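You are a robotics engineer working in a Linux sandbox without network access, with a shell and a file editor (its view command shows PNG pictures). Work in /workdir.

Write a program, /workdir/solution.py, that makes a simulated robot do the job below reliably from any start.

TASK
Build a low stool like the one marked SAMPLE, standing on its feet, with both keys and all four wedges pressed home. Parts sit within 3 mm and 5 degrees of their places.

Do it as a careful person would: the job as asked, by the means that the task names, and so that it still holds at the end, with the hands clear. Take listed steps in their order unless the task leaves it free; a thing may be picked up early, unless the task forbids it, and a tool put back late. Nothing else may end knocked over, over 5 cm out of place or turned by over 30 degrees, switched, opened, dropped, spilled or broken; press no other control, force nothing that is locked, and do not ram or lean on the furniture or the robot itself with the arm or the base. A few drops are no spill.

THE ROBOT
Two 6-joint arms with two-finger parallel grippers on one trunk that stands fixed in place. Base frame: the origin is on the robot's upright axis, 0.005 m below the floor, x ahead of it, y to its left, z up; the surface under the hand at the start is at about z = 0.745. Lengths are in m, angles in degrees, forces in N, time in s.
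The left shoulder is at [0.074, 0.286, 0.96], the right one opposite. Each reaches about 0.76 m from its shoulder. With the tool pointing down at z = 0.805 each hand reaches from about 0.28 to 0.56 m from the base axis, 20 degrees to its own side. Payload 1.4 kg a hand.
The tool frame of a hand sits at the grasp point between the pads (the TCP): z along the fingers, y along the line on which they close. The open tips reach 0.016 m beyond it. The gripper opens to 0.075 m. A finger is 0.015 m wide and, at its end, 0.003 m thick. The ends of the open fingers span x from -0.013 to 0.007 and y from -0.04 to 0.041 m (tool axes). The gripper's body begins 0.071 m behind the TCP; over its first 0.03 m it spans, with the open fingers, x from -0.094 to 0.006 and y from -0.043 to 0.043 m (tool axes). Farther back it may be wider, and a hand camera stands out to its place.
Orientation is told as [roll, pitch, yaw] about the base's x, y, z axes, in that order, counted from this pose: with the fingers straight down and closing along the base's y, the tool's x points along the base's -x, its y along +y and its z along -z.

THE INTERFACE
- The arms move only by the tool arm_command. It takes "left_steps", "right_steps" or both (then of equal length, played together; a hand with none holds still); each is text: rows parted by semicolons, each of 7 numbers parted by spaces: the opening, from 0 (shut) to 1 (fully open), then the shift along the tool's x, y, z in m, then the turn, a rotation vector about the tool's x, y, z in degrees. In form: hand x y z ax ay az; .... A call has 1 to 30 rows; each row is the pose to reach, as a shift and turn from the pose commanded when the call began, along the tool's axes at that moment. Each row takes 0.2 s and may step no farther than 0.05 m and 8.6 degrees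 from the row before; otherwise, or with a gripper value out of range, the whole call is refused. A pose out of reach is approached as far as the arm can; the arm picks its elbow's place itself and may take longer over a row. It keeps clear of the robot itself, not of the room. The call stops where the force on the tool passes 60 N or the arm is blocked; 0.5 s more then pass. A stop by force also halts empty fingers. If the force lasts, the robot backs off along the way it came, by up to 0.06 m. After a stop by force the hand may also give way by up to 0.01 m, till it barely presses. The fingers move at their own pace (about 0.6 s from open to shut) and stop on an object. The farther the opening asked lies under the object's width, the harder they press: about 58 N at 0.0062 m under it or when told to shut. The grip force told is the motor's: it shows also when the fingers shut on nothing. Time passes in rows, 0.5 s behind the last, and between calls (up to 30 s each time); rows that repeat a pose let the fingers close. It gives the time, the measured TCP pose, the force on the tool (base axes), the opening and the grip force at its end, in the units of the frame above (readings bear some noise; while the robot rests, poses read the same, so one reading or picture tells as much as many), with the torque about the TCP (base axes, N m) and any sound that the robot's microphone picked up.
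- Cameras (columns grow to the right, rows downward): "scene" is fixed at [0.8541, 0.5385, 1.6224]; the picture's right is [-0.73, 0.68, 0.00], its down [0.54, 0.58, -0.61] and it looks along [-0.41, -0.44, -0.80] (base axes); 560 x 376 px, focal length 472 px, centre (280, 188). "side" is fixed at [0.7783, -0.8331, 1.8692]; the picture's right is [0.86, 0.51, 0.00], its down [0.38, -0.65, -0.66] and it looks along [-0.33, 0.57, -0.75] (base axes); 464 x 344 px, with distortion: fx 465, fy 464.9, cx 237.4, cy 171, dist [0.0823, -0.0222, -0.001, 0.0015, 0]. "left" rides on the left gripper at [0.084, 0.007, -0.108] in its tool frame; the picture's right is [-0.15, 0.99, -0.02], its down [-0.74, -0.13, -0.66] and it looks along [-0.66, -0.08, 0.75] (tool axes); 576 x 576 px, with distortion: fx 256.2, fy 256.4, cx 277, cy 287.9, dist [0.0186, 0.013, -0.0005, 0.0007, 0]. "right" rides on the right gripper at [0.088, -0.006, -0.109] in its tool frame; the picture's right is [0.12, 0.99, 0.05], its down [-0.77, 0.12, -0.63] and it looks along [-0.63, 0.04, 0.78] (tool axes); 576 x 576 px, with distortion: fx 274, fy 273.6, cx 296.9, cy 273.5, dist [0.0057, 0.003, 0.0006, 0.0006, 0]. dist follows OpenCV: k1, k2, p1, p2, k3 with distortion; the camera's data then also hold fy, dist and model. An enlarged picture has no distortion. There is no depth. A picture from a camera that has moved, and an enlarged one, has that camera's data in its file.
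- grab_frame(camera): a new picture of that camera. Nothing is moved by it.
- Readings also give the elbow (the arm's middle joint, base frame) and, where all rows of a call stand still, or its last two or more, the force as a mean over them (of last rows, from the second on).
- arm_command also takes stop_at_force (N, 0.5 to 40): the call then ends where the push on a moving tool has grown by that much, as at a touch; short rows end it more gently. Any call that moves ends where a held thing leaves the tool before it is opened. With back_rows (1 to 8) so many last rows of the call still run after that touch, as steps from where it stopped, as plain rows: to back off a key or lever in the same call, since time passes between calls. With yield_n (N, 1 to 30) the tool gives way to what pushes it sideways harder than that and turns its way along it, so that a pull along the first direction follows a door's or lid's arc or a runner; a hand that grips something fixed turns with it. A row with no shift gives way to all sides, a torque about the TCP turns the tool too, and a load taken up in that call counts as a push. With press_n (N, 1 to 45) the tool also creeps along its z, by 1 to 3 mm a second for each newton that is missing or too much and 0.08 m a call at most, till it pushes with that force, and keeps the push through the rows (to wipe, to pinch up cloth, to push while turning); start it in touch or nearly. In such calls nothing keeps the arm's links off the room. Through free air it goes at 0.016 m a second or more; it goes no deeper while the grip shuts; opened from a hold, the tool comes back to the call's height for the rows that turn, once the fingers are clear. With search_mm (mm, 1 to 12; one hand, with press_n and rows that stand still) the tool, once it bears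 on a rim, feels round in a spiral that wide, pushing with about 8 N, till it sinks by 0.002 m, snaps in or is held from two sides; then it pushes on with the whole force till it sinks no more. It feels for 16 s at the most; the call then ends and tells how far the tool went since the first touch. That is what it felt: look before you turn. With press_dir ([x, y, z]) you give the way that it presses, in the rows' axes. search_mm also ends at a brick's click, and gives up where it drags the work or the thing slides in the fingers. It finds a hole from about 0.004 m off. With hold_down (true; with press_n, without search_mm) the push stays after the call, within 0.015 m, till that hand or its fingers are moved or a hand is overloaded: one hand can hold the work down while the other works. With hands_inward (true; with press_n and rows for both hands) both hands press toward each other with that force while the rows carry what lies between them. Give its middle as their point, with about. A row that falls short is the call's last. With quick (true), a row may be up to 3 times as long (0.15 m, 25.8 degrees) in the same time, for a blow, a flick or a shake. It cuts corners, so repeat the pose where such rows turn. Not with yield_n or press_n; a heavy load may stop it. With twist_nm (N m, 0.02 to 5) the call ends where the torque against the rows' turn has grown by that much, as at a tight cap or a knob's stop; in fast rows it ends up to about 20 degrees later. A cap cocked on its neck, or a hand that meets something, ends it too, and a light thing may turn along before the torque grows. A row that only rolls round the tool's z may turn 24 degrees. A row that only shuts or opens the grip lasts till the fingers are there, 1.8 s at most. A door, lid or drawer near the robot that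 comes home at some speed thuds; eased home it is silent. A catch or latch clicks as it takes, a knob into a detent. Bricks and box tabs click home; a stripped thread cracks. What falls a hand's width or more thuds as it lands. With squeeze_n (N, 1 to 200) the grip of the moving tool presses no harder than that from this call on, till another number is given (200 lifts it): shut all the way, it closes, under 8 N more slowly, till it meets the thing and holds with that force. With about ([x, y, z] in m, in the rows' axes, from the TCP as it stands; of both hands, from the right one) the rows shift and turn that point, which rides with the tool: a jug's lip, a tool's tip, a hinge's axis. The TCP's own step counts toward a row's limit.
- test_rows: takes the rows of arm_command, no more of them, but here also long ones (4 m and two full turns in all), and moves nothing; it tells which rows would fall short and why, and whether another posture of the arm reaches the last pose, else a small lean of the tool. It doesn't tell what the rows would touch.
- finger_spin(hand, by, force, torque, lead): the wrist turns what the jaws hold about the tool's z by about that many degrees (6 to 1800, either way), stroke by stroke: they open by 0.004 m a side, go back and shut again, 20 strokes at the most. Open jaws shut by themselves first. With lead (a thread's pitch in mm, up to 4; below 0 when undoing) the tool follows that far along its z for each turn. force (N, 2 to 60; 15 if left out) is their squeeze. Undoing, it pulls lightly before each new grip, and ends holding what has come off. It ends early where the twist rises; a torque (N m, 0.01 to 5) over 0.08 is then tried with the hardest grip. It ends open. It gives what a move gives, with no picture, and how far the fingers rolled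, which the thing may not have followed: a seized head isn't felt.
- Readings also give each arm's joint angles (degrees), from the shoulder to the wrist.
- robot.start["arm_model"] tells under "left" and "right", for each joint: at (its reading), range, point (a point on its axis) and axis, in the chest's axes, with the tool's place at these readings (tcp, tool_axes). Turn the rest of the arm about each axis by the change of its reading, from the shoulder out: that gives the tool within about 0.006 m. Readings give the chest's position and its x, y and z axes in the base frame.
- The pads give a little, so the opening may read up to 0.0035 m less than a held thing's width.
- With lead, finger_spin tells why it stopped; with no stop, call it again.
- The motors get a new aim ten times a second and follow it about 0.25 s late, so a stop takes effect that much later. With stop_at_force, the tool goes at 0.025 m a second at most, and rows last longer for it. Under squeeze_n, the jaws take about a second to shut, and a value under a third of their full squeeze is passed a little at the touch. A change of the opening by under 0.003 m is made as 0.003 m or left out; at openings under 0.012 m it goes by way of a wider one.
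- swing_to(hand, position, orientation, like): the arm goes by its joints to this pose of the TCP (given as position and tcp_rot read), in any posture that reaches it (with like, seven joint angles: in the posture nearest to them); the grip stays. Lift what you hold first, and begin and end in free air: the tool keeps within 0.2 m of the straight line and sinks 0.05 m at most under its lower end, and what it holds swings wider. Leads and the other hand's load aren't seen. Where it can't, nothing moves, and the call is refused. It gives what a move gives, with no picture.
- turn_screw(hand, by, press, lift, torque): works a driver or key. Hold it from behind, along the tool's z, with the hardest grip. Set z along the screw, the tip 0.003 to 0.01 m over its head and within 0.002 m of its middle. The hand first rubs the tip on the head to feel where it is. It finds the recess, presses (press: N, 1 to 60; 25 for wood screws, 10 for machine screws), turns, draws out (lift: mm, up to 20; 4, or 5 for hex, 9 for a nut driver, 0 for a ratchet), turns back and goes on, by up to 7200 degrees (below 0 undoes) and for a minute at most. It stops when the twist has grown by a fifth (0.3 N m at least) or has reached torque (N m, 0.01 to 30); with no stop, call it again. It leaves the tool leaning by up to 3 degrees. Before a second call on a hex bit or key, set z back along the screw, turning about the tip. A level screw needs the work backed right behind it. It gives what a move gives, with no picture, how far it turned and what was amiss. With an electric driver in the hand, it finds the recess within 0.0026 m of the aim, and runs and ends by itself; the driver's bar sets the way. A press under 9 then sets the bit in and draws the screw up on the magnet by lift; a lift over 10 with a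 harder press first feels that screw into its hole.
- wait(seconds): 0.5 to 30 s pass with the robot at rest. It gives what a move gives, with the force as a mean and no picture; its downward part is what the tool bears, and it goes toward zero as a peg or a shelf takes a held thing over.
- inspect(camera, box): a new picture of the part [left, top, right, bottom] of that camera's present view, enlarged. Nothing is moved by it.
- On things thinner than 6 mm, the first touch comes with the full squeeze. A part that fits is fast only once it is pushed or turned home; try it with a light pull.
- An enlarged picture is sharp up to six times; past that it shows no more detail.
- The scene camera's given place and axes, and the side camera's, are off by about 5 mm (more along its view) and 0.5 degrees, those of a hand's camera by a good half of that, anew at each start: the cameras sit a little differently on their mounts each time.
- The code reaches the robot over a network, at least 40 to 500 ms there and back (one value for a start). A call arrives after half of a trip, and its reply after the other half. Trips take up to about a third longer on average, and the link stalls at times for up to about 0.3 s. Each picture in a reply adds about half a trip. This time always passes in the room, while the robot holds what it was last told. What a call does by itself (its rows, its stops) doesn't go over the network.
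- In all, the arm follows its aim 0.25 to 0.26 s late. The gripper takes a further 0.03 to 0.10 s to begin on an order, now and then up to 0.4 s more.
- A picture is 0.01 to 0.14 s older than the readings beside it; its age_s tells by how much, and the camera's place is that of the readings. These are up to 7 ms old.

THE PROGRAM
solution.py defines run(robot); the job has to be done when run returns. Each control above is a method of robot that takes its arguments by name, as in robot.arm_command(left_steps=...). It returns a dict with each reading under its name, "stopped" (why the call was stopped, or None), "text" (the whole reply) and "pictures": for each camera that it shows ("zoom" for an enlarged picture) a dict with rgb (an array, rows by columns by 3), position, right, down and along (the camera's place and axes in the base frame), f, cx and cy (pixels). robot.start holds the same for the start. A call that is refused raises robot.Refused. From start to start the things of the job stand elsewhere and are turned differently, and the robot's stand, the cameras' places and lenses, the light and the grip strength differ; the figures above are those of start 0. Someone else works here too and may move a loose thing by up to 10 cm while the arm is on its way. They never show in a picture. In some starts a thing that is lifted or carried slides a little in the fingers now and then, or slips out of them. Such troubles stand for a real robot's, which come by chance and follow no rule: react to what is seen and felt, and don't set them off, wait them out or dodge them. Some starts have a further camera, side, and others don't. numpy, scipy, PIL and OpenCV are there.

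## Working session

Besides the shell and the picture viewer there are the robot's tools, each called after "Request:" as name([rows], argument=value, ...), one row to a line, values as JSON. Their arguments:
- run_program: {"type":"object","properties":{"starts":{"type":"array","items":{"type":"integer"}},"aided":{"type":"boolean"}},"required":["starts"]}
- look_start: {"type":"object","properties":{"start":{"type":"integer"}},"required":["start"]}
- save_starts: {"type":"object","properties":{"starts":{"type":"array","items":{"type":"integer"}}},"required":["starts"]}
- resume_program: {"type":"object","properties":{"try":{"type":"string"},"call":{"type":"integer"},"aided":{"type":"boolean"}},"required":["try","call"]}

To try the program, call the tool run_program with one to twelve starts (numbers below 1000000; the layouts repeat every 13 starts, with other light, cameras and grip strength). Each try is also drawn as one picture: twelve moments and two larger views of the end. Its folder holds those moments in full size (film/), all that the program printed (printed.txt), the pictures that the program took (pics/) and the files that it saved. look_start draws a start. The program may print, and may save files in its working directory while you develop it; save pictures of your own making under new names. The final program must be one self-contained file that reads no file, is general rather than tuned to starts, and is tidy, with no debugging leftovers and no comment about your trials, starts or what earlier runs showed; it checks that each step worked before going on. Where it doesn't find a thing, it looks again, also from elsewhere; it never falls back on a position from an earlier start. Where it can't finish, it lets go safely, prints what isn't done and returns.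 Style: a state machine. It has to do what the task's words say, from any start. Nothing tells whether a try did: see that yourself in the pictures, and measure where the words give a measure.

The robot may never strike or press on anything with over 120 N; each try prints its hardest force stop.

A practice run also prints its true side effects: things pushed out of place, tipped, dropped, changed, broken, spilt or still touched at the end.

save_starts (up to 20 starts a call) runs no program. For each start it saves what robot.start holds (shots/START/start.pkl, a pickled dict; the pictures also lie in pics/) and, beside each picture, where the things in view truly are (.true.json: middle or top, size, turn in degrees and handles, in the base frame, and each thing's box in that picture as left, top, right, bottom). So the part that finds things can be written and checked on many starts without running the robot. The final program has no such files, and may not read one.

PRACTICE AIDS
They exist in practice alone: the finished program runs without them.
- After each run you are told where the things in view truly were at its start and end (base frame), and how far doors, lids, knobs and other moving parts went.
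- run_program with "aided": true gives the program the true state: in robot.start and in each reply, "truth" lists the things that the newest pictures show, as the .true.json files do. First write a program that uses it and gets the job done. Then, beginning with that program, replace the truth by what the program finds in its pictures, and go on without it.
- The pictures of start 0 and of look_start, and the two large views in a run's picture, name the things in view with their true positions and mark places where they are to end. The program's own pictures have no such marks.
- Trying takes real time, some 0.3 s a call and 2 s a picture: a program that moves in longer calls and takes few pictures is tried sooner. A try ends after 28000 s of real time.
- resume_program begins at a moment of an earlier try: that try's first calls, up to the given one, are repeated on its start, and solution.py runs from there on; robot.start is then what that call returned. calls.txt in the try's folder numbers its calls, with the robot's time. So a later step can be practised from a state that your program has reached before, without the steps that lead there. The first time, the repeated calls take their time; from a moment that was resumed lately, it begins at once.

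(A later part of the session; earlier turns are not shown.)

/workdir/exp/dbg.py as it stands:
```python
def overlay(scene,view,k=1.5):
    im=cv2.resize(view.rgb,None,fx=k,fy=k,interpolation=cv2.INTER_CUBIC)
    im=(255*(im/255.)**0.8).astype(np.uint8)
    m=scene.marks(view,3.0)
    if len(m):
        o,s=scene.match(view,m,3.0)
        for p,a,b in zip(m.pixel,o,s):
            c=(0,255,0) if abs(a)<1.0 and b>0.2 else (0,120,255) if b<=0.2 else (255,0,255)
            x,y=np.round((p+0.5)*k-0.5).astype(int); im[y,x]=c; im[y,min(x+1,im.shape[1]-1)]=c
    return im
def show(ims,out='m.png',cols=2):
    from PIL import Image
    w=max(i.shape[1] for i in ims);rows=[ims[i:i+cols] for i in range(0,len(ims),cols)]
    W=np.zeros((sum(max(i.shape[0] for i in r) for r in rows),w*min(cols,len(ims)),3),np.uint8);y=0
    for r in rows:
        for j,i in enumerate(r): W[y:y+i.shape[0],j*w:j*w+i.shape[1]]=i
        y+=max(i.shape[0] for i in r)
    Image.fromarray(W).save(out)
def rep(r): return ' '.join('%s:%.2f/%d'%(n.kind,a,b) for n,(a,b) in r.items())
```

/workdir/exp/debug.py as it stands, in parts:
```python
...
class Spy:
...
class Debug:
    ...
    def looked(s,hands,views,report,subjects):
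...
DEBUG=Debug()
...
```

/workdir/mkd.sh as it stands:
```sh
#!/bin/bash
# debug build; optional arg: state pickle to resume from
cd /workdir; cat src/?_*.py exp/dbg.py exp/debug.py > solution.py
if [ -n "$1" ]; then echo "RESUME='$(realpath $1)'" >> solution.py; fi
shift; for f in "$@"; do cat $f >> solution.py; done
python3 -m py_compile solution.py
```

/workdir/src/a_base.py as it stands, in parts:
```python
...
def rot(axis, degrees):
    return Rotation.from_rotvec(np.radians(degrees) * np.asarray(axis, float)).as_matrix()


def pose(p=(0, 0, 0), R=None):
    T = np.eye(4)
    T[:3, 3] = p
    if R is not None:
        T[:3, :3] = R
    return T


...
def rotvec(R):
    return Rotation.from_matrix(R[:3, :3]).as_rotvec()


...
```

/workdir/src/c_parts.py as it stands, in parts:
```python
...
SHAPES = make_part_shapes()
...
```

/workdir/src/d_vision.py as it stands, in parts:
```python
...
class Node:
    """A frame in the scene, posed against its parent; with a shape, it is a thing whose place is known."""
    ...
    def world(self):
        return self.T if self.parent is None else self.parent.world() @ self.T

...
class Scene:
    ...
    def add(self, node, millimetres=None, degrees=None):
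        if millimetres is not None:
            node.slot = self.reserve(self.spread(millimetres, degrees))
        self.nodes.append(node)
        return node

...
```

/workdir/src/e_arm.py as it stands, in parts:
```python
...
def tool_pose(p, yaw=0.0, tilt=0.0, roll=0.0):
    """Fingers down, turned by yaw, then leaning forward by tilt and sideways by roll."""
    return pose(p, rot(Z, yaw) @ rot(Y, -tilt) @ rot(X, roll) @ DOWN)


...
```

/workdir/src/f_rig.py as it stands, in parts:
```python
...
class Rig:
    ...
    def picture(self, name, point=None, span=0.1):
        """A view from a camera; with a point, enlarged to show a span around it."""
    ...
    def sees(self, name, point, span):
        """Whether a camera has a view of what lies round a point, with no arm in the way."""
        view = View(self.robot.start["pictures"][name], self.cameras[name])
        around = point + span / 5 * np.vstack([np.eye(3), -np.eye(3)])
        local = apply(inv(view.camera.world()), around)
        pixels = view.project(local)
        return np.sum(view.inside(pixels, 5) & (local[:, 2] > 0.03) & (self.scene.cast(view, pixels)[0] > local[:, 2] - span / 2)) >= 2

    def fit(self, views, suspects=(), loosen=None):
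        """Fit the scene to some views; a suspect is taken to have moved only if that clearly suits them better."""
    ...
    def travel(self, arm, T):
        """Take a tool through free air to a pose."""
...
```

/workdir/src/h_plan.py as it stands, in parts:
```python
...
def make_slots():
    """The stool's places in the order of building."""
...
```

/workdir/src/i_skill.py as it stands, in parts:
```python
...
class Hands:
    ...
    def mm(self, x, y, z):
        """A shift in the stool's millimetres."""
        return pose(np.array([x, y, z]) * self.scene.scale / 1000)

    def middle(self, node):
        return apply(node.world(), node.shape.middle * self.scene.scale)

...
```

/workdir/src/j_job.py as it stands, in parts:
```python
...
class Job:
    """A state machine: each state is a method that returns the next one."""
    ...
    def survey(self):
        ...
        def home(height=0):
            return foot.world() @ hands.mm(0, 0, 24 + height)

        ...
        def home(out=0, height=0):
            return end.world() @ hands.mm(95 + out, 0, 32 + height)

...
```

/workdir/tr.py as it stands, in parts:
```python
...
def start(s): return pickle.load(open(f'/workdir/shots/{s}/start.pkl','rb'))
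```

View /workdir/m.png

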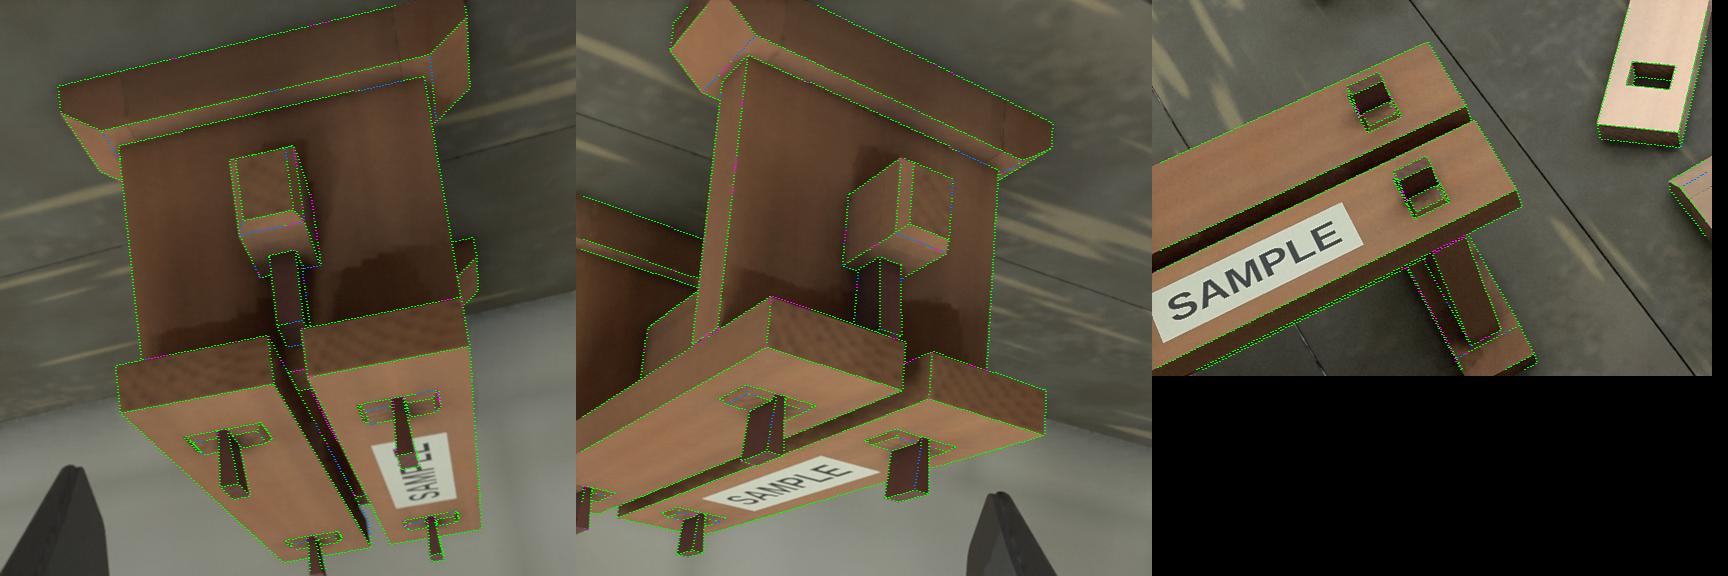

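```bash
cd /workdir
cat > exp/x.py <<'EOF'
def run(robot):
    robot=Spy(robot); DEBUG.z0=0.74
    job=Job(robot); job.survey(); rig=job.rig; sc=job.scene; hands=job.hands; sample=job.finder.sample
    s=[t for t in robot.start['truth'] if t['name']=='seat board'][0]['size'][0]/.28; print('true scale',s)
    slots=make_slots(); sample.shape=None; nodes=[]
    for slot in slots:
        T=slot.home(sc.scale)
        if slot.kind=='key': T=T@hands.mm(-2.1*np.sign(slot.place[0]),0,1.5)@pose(R=rot(Y,3.6*np.sign(slot.place[0])))
        big=slot.kind in('key','wedge')
        nodes.append(sc.add(Node(slot.kind,sample,T,SHAPES[slot.kind],'wood'),(.5,.1,2) if big else .05,(0.1,.6,0.1) if slot.kind=='key' else 0.02))
    k=min(nodes[5:7],key=lambda n:n.world()[0,3]); c=hands.middle(k)
    for side,h in ((0.3,.98),(0.15,0.92)):
      for hand,sg in (('left',1),('right',-1)):
        p=np.array([0.55,c[1]+sg*side,h]); yaw=math.degrees(math.atan2(c[1]-p[1],c[0]-p[0]+.1))
        try: rig.travel(rig.arms[hand],tool_pose(p,yaw*0.6,42))
        except Setback as e: print(e)
      for span in (0.3,0.1):
          views=[rig.picture(n,c,span) for n in rig.cameras if rig.sees(n,c,span)]
          r=rig.fit(views)
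      DEBUG.looked(hands,views,r,[k])
      show([(255*(v.rgb/255.)**0.5).astype(np.uint8) for v in views[:2]],'raw%d.png'%DEBUG.n)
      print('scale %.3f'%sc.scale,k.T[:3,3]/sc.scale*1000,np.degrees(rotvec(k.T)),'sd',np.sqrt(np.diag(sc.cov)[k.slot[:3]])*1000,'wedges',np.array([n.T[2,3]/sc.scale*1000 for n in nodes[9:]]))
EOF
./mkd.sh "" exp/x.py
```

```text
(no output)
```

Request:
run_program(starts=[0,3,5], aided=true)

```text
start 0: the program ran to its end; ended at 25 s after 22 calls; force stops 0; side effects: none; picture: runs/029_start0/film.png
truly, at the start (base frame, m): stool stretcher middle [0.498, -0.254, 0.767], turned 179.0 degrees; stool end middle [0.473, -0.36, 0.822], turned -96.0 degrees; stool foot middle [0.365, 0.092, 0.757], turned -157.0 degrees; seat board middle [0.44, -0.082, 0.754], turned 40.0 degrees; tusk key middle [0.341, -0.376, 0.78], turned -96.0 degrees; stool end middle [0.465, -0.439, 0.822], turned -96.0 degrees; stool foot middle [0.546, 0.133, 0.757], turned 173.0 degrees; seat board middle [0.358, 0.399, 0.754], turned 81.0 degrees; tusk key middle [0.334, -0.435, 0.78], turned -96.0 degrees; tenon wedge middle [0.291, -0.324, 0.771], turned -96.0 degrees; tenon wedge middle [0.286, -0.371, 0.771], turned -96.0 degrees; tenon wedge middle [0.281, -0.418, 0.771], turned -96.0 degrees; tenon wedge middle [0.276, -0.466, 0.771], turned -96.0 degrees
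truly, at the end (base frame, m): stool stretcher middle [0.498, -0.254, 0.767], turned 179.0 degrees; stool end middle [0.473, -0.36, 0.822], turned -96.0 degrees; stool foot middle [0.365, 0.092, 0.757], turned -157.0 degrees; seat board middle [0.44, -0.082, 0.754], turned 40.0 degrees; tusk key middle [0.341, -0.376, 0.78], turned -96.0 degrees; stool end middle [0.465, -0.439, 0.822], turned -96.0 degrees; stool foot middle [0.546, 0.133, 0.757], turned 173.0 degrees; seat board middle [0.358, 0.399, 0.754], turned 81.0 degrees; tusk key middle [0.334, -0.435, 0.78], turned -96.0 degrees; tenon wedge middle [0.291, -0.324, 0.771], turned -96.0 degrees; tenon wedge middle [0.286, -0.371, 0.771], turned -96.0 degrees; tenon wedge middle [0.281, -0.418, 0.771], turned -96.0 degrees; tenon wedge middle [0.276, -0.466, 0.771], turned -96.0 degrees; sample stool middle [0.793, -0.01, 0.831], turned 169.0 degrees
  look 0 [6] csLR    low: 
true scale 0.9892857142857143
  look 1 [14] LR key 0.86/40 e[338.9 378.5  53.6] z9.0 t0   low: 
scale 0.989 [109.8  -0.   59.5] [ 0.   3.6 -0. ] sd [0.2 0.1 0.1] wedges [137.8 137.8 137.9 137.9]
  look 2 [22] LR key 0.88/51 e[340.6 379.6  57.3] z9.0 t0   low: 
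scale 0.989 [109.8  -0.   59.6] [ 0.   3.6 -0. ] sd [0.2 0.1 0.1] wedges [137.9 137.9 137.9 137.9]

start 3: the program ran to its end; ended at 25 s after 26 calls; force stops 0; side effects: none; picture: runs/029_start3/film.png
truly, at the start (base frame, m): stool stretcher middle [0.446, 0.048, 0.755], turned -151.0 degrees; stool end middle [0.485, -0.203, 0.808], turned -94.0 degrees; stool foot middle [0.546, 0.198, 0.745], turned -137.0 degrees; seat board middle [0.441, 0.336, 0.743], turned -4.0 degrees; tusk key middle [0.352, -0.223, 0.768], turned -94.0 degrees; stool end middle [0.48, -0.279, 0.808], turned -94.0 degrees; stool foot middle [0.512, 0.515, 0.745], turned 66.0 degrees; seat board middle [0.441, 0.434, 0.743], turned 174.0 degrees; tusk key middle [0.349, -0.281, 0.768], turned -94.0 degrees; tenon wedge middle [0.303, -0.175, 0.759], turned -94.0 degrees; tenon wedge middle [0.3, -0.221, 0.759], turned -94.0 degrees; tenon wedge middle [0.297, -0.267, 0.759], turned -94.0 degrees; tenon wedge middle [0.294, -0.312, 0.759], turned -94.0 degrees
truly, at the end (base frame, m): stool stretcher middle [0.446, 0.048, 0.755], turned -151.0 degrees; stool end middle [0.485, -0.203, 0.808], turned -94.0 degrees; stool foot middle [0.546, 0.198, 0.745], turned -137.0 degrees; seat board middle [0.441, 0.336, 0.743], turned -4.0 degrees; tusk key middle [0.352, -0.223, 0.768], turned -94.0 degrees; stool end middle [0.48, -0.279, 0.808], turned -94.0 degrees; stool foot middle [0.512, 0.515, 0.745], turned 66.0 degrees; seat board middle [0.441, 0.434, 0.743], turned 174.0 degrees; tusk key middle [0.349, -0.281, 0.768], turned -94.0 degrees; tenon wedge middle [0.303, -0.175, 0.759], turned -94.0 degrees; tenon wedge middle [0.3, -0.221,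 0.759], turned -94.0 degrees; tenon wedge middle [0.297, -0.267, 0.759], turned -94.0 degrees; tenon wedge middle [0.294, -0.312, 0.759], turned -94.0 degrees; sample stool middle [0.774, 0.16, 0.817], turned -111.0 degrees
  look 0 [6] csLR    low: 
true scale 0.9535714285714285
  look 1 [16] LRcs key 0.92/29 e[381.3 280.1  57.1] z-2.0 t0   low: 
scale 0.952 [-110.     0.    59.6] [ 0.  -3.4 -0. ] sd [0.3 0.1 0.1] wedges [138.  138.1 138.  137.9]
  look 2 [26] LRcs key 0.68/49 e[382.7 279.9  59.8] z-2.0 t0   low: 
scale 0.952 [-109.9    0.    59.6] [ 0.  -3.5 -0. ] sd [0.2 0.1 0.1] wedges [138.1 138.1 138.  138. ]

start 5: the program ran to its end; ended at 31 s after 22 calls; force stops 0; side effects: none; picture: runs/029_start5/film.png
truly, at the start (base frame, m): stool stretcher middle [0.44, -0.108, 0.757], turned -17.0 degrees; stool end middle [0.493, -0.332, 0.81], turned -97.0 degrees; stool foot middle [0.463, 0.048, 0.748], turned 77.0 degrees; seat board middle [0.459, 0.22, 0.745], turned -4.0 degrees; tusk key middle [0.359, -0.345, 0.77], turned -97.0 degrees; stool end middle [0.484, -0.406, 0.81], turned -97.0 degrees; stool foot middle [0.369, 0.403, 0.748], turned -16.0 degrees; seat board middle [0.542, 0.289, 0.745], turned -3.0 degrees; tusk key middle [0.352, -0.401, 0.77], turned -97.0 degrees; tenon wedge middle [0.313, -0.295, 0.761], turned -97.0 degrees; tenon wedge middle [0.307, -0.34, 0.761], turned -97.0 degrees; tenon wedge middle [0.302, -0.384, 0.761], turned -97.0 degrees; tenon wedge middle [0.297, -0.429, 0.761], turned -97.0 degrees
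truly, at the end (base frame, m): stool stretcher middle [0.44, -0.108, 0.757], turned -17.0 degrees; stool end middle [0.493, -0.332, 0.81], turned -97.0 degrees; stool foot middle [0.463, 0.048, 0.748], turned 77.0 degrees; seat board middle [0.459, 0.22, 0.745], turned -4.0 degrees; tusk key middle [0.359, -0.345, 0.77], turned -97.0 degrees; stool end middle [0.484, -0.406, 0.81], turned -97.0 degrees; stool foot middle [0.369, 0.403, 0.748], turned -16.0 degrees; seat board middle [0.542, 0.289, 0.745], turned -3.0 degrees; tusk key middle [0.352, -0.401, 0.77], turned -97.0 degrees; tenon wedge middle [0.313, -0.295, 0.761], turned -97.0 degrees; tenon wedge middle [0.307, -0.34, 0.761], turned -97.0 degrees; tenon wedge middle [0.302, -0.384, 0.761], turned -97.0 degrees; tenon wedge middle [0.297, -0.429, 0.761], turned -97.0 degrees; sample stool middle [0.823, -0.08, 0.818], turned -126.0 degrees
  look 0 [6] csLR    low: 
true scale 0.9428571428571428
  look 1 [13] LR key 0.66/32 e[400.2 190.9  50.2] z0.0 t0   low: foot:0.54/125 stretcher:0.46/185 wedge:0.50/23 wedge:0.06/15
scale 0.944 [-109.7   -0.    59.3] [ 0.  -3.2  0. ] sd [0.3 0.1 0.2] wedges [138.1 138.1 138.1 138.1]
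  look 2 [22] LRc key 0.63/77 e[399.1 190.6  50. ] z0.0 t0   low: wedge:0.27/21
scale 0.944 [-109.8   -0.    59.6] [-0.  -3.6  0. ] sd [0.2 0.1 0.1] wedges [138.1 138.1 138.  138.1]
```

```bash
cd /workdir && ls && wc -l src/*.py exp/*.py && cat mkd.sh
```

```text
D.json
__pycache__
a.pkl
all_scene.png
b.pkl
c.pkl
exp
fitdims.py
k0.py
looks.py
m.png
m2.png
mk.sh
mkd.sh
mkx.sh
mont.py
o1.txt
o2.txt
off.py
pics
runs
shots
solution.py
src
start0
t1.py
t10.py
t11.py
t12.py
t13.py
t14.py
t15.py
t16.py
t17.py
t18.py
t2.py
t20.py
t3.py
t4.py
t5.py
t6.py
t7.py
t8.py
t9.py
tr.py
    90 src/a_base.py
   122 src/b_shape.py
    74 src/c_parts.py
   417 src/d_vision.py
   203 src/e_arm.py
   246 src/f_rig.py
   175 src/g_find.py
   396 src/h_plan.py
   185 src/i_skill.py
   404 src/j_job.py
    19 exp/dbg.py
    70 exp/debug.py
    26 exp/dims.py
    33 exp/e1.py
    34 exp/e10.py
    31 exp/e11.py
    19 exp/e12.py
    42 exp/e13.py
    31 exp/e2.py
    16 exp/e3.py
    28 exp/e4.py
    17 exp/e5.py
    16 exp/e6.py
    14 exp/e7.py
    34 exp/e8.py
    22 exp/e9.py
    64 exp/kin0.py
    28 exp/lab2.py
    94 exp/old_plan.py
    14 exp/plot.py
   144 exp/rig0.py
    89 exp/rig1.py
    22 exp/x.py
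  3219 total
#!/bin/bash
# debug build; optional arg: state pickle to resume from
cd /workdir; cat src/?_*.py exp/dbg.py exp/debug.py > solution.py
if [ -n "$1" ]; then echo "RESUME='$(realpath $1)'" >> solution.py; fi
shift; for f in "$@"; do cat $f >> solution.py; done
python3 -m py_compile solution.py
```

```bash
cd /workdir && cat src/a_base.py src/b_shape.py src/c_parts.py
```

```text
import collections
import itertools
import math

import cv2
import numpy as np
from scipy.spatial import ConvexHull
from scipy.spatial.transform import Rotation

# ----------------------------------------------------------------------------
# Poses (4 x 4 matrices) and arm kinematics
# ----------------------------------------------------------------------------

HANDS = ("left", "right")
X, Y, Z = np.eye(3)
DOWN = np.diag([-1.0, 1.0, -1.0])


def rot(axis, degrees):
    return Rotation.from_rotvec(np.radians(degrees) * np.asarray(axis, float)).as_matrix()


def pose(p=(0, 0, 0), R=None):
    T = np.eye(4)
    T[:3, 3] = p
    if R is not None:
        T[:3, :3] = R
    return T


HALF_TURN = pose(R=rot(Z, 180))


def flat_pose(x, y, z, yaw):
    return pose((x, y, z), rot(Z, yaw))


def inv(T):
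    return pose(-T[:3, :3].T @ T[:3, 3], T[:3, :3].T)


def apply(T, points):
    return np.asarray(points, float) @ T[:3, :3].T + T[:3, 3]


def shifted(T, shift):
    return pose(T[:3, 3] + shift, T[:3, :3])


def lifted(T, height):
    """A pose, or a stack of them, raised by a height."""
    return pose(height * Z) @ T


def rotvec(R):
    return Rotation.from_matrix(R[:3, :3]).as_rotvec()


def turned(vector):
    return Rotation.from_rotvec(vector).as_matrix()


def angle_between(A, B):
    cosine = (np.trace(A[:3, :3].T @ B[:3, :3]) - 1) / 2
    return math.degrees(math.acos(min(1.0, max(-1.0, cosine))))


def distance(A, B):
    return float(np.linalg.norm(A[:3, 3] - B[:3, 3]))


def yaw_of(T):
    return math.degrees(math.atan2(T[1, 0] - T[0, 1], T[0, 0] + T[1, 1]))


def tilt_of(T):
    return math.degrees(math.acos(min(1.0, max(-1.0, T[2, 2]))))


def wrap(degrees, period=360.0):
    return (degrees + period / 2) % period - period / 2


def unit(v):
    return np.asarray(v, float) / max(np.linalg.norm(v), 1e-12)


def blend(A, B, t):
    R = A[:3, :3] @ turned(t * rotvec(A[:3, :3].T @ B[:3, :3]))
    return pose((1 - t) * A[:3, 3] + t * B[:3, 3], R)


# ----------------------------------------------------------------------------
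# Solids made of convex pieces
# ----------------------------------------------------------------------------


def box(x0, x1, y0, y1, z0, z1):
    return np.array(list(itertools.product((x0, x1), (y0, y1), (z0, z1))), float)


def loft(*levels):
    """A convex piece through rectangles, each given as (x0, x1, y0, y1, z)."""
    return np.array([(x, y, z) for x0, x1, y0, y1, z in levels for x in (x0, x1) for y in (y0, y1)], float)


def mirrored(pieces, axis):
    return pieces + [piece * (1 - 2 * axis) for piece in pieces]


class Shape:
    """A solid given in millimetres, kept in metres, with its planes and its creases."""

    def __init__(self, pieces, spacing=0.005, creases=True):
        self.pieces = [np.asarray(piece, float) / 1000 for piece in pieces]
        self.corners = corners = np.vstack(self.pieces)
        self.low, self.high = corners.min(0), corners.max(0)
        self.middle = (self.low + self.high) / 2
        self.radius = float(np.linalg.norm(corners - self.middle, axis=1).max())
        faces = [self._faces(piece) for piece in self.pieces]
        most = max(len(planes) for planes in faces)
        self.planes = np.array([np.vstack([planes] + [planes[-1:]] * (most - len(planes))) for planes in faces])
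        borders = [border for piece, planes in zip(self.pieces, faces) for border in self._borders(piece, planes)]
        self.edges = np.array(self._creases(borders) if creases else [border[:2] for border in borders])
        points = [np.linspace(a, b, int(np.linalg.norm(b - a) / spacing) + 2) for a, b in self.edges]
        self.points = np.unique(np.vstack(points).round(4), axis=0)

    @staticmethod
    def _faces(piece):
        equations = ConvexHull(piece).equations
        return equations[np.unique(equations.round(6) + 0.0, axis=0, return_index=True)[1]]

    def gap(self, points):
        """Roughly how far points lie outside the solid; negative inside."""
        return (np.tensordot(points, self.planes[..., :3], (-1, -1)) + self.planes[..., 3]).max(-1).min(-1)

    @staticmethod
    def _borders(piece, planes):
        """The edges of a convex piece, each with the normal of one face beside it."""
        on = np.abs(piece @ planes[:, :3].T + planes[:, 3]) < 1e-7
        for i, j in itertools.combinations(range(len(piece)), 2):
            if np.linalg.norm(piece[j] - piece[i]) >= 0.002 and np.sum(on[i] & on[j]) >= 2:
                yield piece[i], piece[j], planes[on[i] & on[j]][0, :3]

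    def _creases(self, borders):
        """Those stretches of the pieces' edges where the whole solid's surface bends."""
        creases, taken = [], np.zeros((0, 3))
        ring = np.radians(np.arange(0, 360, 10) + 3.0)
        for start, end, u in borders:
            along = end - start
            length = np.linalg.norm(along)
            count = int(length / 0.001) + 1
            points = start + np.outer((np.arange(count) + 0.5) / count, along)
            probes = 1e-4 * (np.outer(np.cos(ring), u) + np.outer(np.sin(ring), np.cross(along / length, u)))
            solid = np.sum(self.gap(points[:, None] + probes) < 0, axis=1)
            keep = (solid != len(ring) // 2) & (solid < len(ring))
            if len(taken):
                keep &= np.linalg.norm(points[:, None] - taken, axis=2).min(1) > 0.00052
            for a, b in np.flatnonzero(np.diff(np.r_[0, keep, 0])).reshape(-1, 2):
                if (b - a) * length / count >= 0.002:
                    creases.append((start + along * a / count, start + along * b / count))
                    taken = np.vstack([taken, points[a:b]])
        return creases

    def cast(self, origin, rays):
        """For rays from one origin: the multiple of each that meets the solid, and the normal there."""
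        slope = np.tensordot(rays, self.planes[..., :3], (-1, -1))
        slope[np.abs(slope) < 1e-12] = 1e-12
        t = -(self.planes[..., :3] @ origin + self.planes[..., 3]) / slope
        entries = np.where(slope < 0, t, -np.inf)
        enter, leave = entries.max(-1), np.where(slope > 0, t, np.inf).min(-1)
        enter[(enter >= leave) | (enter <= 0)] = np.inf
        rows, piece = np.arange(len(rays)), enter.argmin(1)
        return enter[rows, piece], self.planes[piece, entries[rows, piece].argmax(-1), :3]


Solid = collections.namedtuple("Solid", "shape size T")


def least_gaps(points, poses, shape, size, limit):
    """For each pose, how near the points come to a shape when that pose carries them into its frame."""
    moved = (points @ poses[:, :3, :3].transpose(0, 2, 1) + poses[:, None, :3, 3]) / size
    rough = np.maximum(shape.low - moved, moved - shape.high).max(-1)
    which, point = np.nonzero(rough * size < limit)
    result = np.full(len(poses), limit)
    if len(which):
        np.minimum.at(result, which, size * np.maximum(shape.gap(moved[which, point]), rough[which, point]))
    return result


def clearances(mover, obstacles, limit):
    """For a solid with a stack of poses, the gap to the nearest obstacle at each pose, up to a limit."""
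    shape, size, poses = mover
    result = np.full(len(poses), float(limit))
    centres = poses[:, :3, :3] @ (shape.middle * size) + poses[:, :3, 3]
    for other, other_size, T in obstacles:
        local = (centres - T[:3, 3]) @ T[:3, :3]
        outside = np.maximum(np.maximum(other.low * other_size - local, local - other.high * other_size), 0)
        near = np.flatnonzero(np.sum(outside ** 2, axis=1) < (shape.radius * size + limit) ** 2)
        if len(near):
            relative = inv(T) @ poses[near]
            result[near] = np.minimum.reduce([
                result[near],
                least_gaps(shape.points * size, relative, other, other_size, limit),
                least_gaps(other.points * other_size, np.linalg.inv(relative), shape, size, limit)])
    return result


def heights(mover):
    """The lowest point of a solid at each of its poses."""
    shape, size, poses = mover
    return (poses[:, 2, :3] @ shape.corners.T * size).min(1) + poses[:, 2, 3]


# ----------------------------------------------------------------------------
# The stool's parts, the racks and the robot, in millimetres at scale 1.
# In the stool's frame x runs along the stretcher, y across and z up from the bench.
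# ----------------------------------------------------------------------------


def make_part_shapes():
    def prong(side):
        levels = ((10, 0.4, 15, 114), (10, 2.4, 15, 127.2), (8, 2.83, 13, 130))
        return loft(*[(-x, x, 34 + side * inner, 34 + side * outer, z) for x, inner, outer, z in levels])

    toe = np.vstack([box(-21, 21, 35.4, 66, 0, 24), box(-21, 21, 82, 82, 0, 12)[:4], [(21, 82, 0), (21, 82, 12)]])
    nose = np.vstack([box(119, 137, -12, 12, 7, 37), [(141, y, z) for y in (-9.2, 9.2) for z in (9.8, 34.2)]])
    stub = loft((-8, 8, -33, 33, -18), (-10, 10, -35, 35, -15), (-10, 10, -35, 35, 0))
    pieces = {
        "foot": mirrored([np.unique(toe, axis=0)], Y) + mirrored([box(10.4, 21, -35.4, 35.4, 0, 24)], X)
        + [box(-10.4, 10.4, -35.4, 35.4, 0, 5)],
        "end": mirrored([box(-10, 10, 12.4, 63, 0, 110), box(-10, 10, 19, 49, 110, 114), prong(1), prong(-1)], Y)
        + [box(-10, 10, -12.4, 12.4, 0, 38.6), box(-10, 10, -12.4, 12.4, 69.4, 110), stub],
        "stretcher": [box(-85, 85, -12, 12, 0, 44)]
        + mirrored([box(85, 103, -12, 12, 7, 37), nose] + mirrored([box(103, 119, 5.4, 12, 7, 37)], Y), X),
        "board": [box(-84.6, 84.6, -28, 28, 0, 18)]
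        + mirrored([box(105.4, 140, -28, 28, 0, 18)] + mirrored([box(84.6, 105.4, 15.4, 28, 0, 18)], Y), X),
        "key": [loft((-4.75, 4.75, -5, 5, 0), (-8.75, 8.75, -5, 5, 64))],
        "wedge": [loft((-9.5, 9.5, -0.65, 0.65, 0), (-9.5, 9.5, -3.63, 3.63, 36))],
        "end rack": [box(-65, 65, -52, 52, 0, 22)],
        "key rack": [box(-95, 95, -47.5, 47.5, 0, 22)],
        "racked ends": mirrored([box(30, 50, -63, 63, 0, 140)], X),
    }
    trestle = [np.vstack(mirrored([toe], Y)) + (95, 0, 0), box(85, 105, -63, 63, 24, 134), box(105, 141, -12, 12, 63, 93),
               loft((105, 114.5, -5, 5, 57), (105, 122.5, -5, 5, 121))]
    seat = [box(-140, 140, 6, 62, 134, 152)] + mirrored([box(85, 105, 19, 49, 152, 154), box(85.5, 104.5, 31, 37, 154, 172)], X)
    pieces["sample"] = mirrored(trestle, X) + mirrored(seat, Y) + [box(-85, 85, -12, 12, 56, 100)]
    return {kind: Shape(solid) for kind, solid in pieces.items()}


SHAPES = make_part_shapes()


def drum(x, radius, z0, z1):
    ring = np.radians(np.arange(22.5, 360, 45))
    return np.array([(x + radius * math.cos(a), radius * math.sin(a), z) for a in ring for z in (z0, z1)])


def finger_shape(side):
    """One finger in tool axes, with its pad at y = 0."""
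    levels = [(-4, 0, 2.2, 16), (-25, 0, 6.5, -9), (-44, 0.7, 14, -27), (-64, 1.3, 19.5, -40),
              (-95, 2, 25, -52), (-95, 2, 25, -70)]
    rings = [(back, 7, side * inner, side * outer, z) for back, inner, outer, z in levels]
    return Shape([loft(a, b) for a, b in zip(rings, rings[1:])], 0.005, creases=False)


def palm_shape(mount):
    """The gripper's body with its camera on a stalk, in tool axes."""
    lens = apply(pose(mount[:3, 3] * 1000, mount[:3, :3]), box(-11, 11, -11, 11, -21, 4))
    _, y, z = lens.mean(0)
    stalk = box(-16, lens[:, 0].mean() - 8, min(y, 0) - 5, max(y, 0) + 5, z - 7, z + 3)
    return Shape([box(-95, 7, -43, 43, -88, -61), box(-94, -70, -18, 18, -107, -88), drum(-44, 32, -198, -88),
                  lens, stalk], 0.01, creases=False)


def link_shapes():
    """Upper arm, forearm and wrist, each in the frame of the joint that drives it."""
    return [Shape(pieces, 0.02, creases=False) for pieces in (
        [box(-40, 40, -45, 45, -40, 300)],
        [box(-92, 36, -42, 42, -38, 70), box(-92, -28, -36, 36, 70, 278)],
        [box(-34, 34, -36, 36, -32, 45), box(-98, -30, -32, 32, 20, 110)])]


def trunk_shape():
    return Shape([box(-110, 160, -450, 450, 815, 900), box(-80, 80, -80, 80, 0, 815), box(-90, 20, -50, 50, 900, 1500)]
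                 + mirrored([box(10, 110, 250, 350, 900, 1000)], Y), 0.03, creases=False)
```

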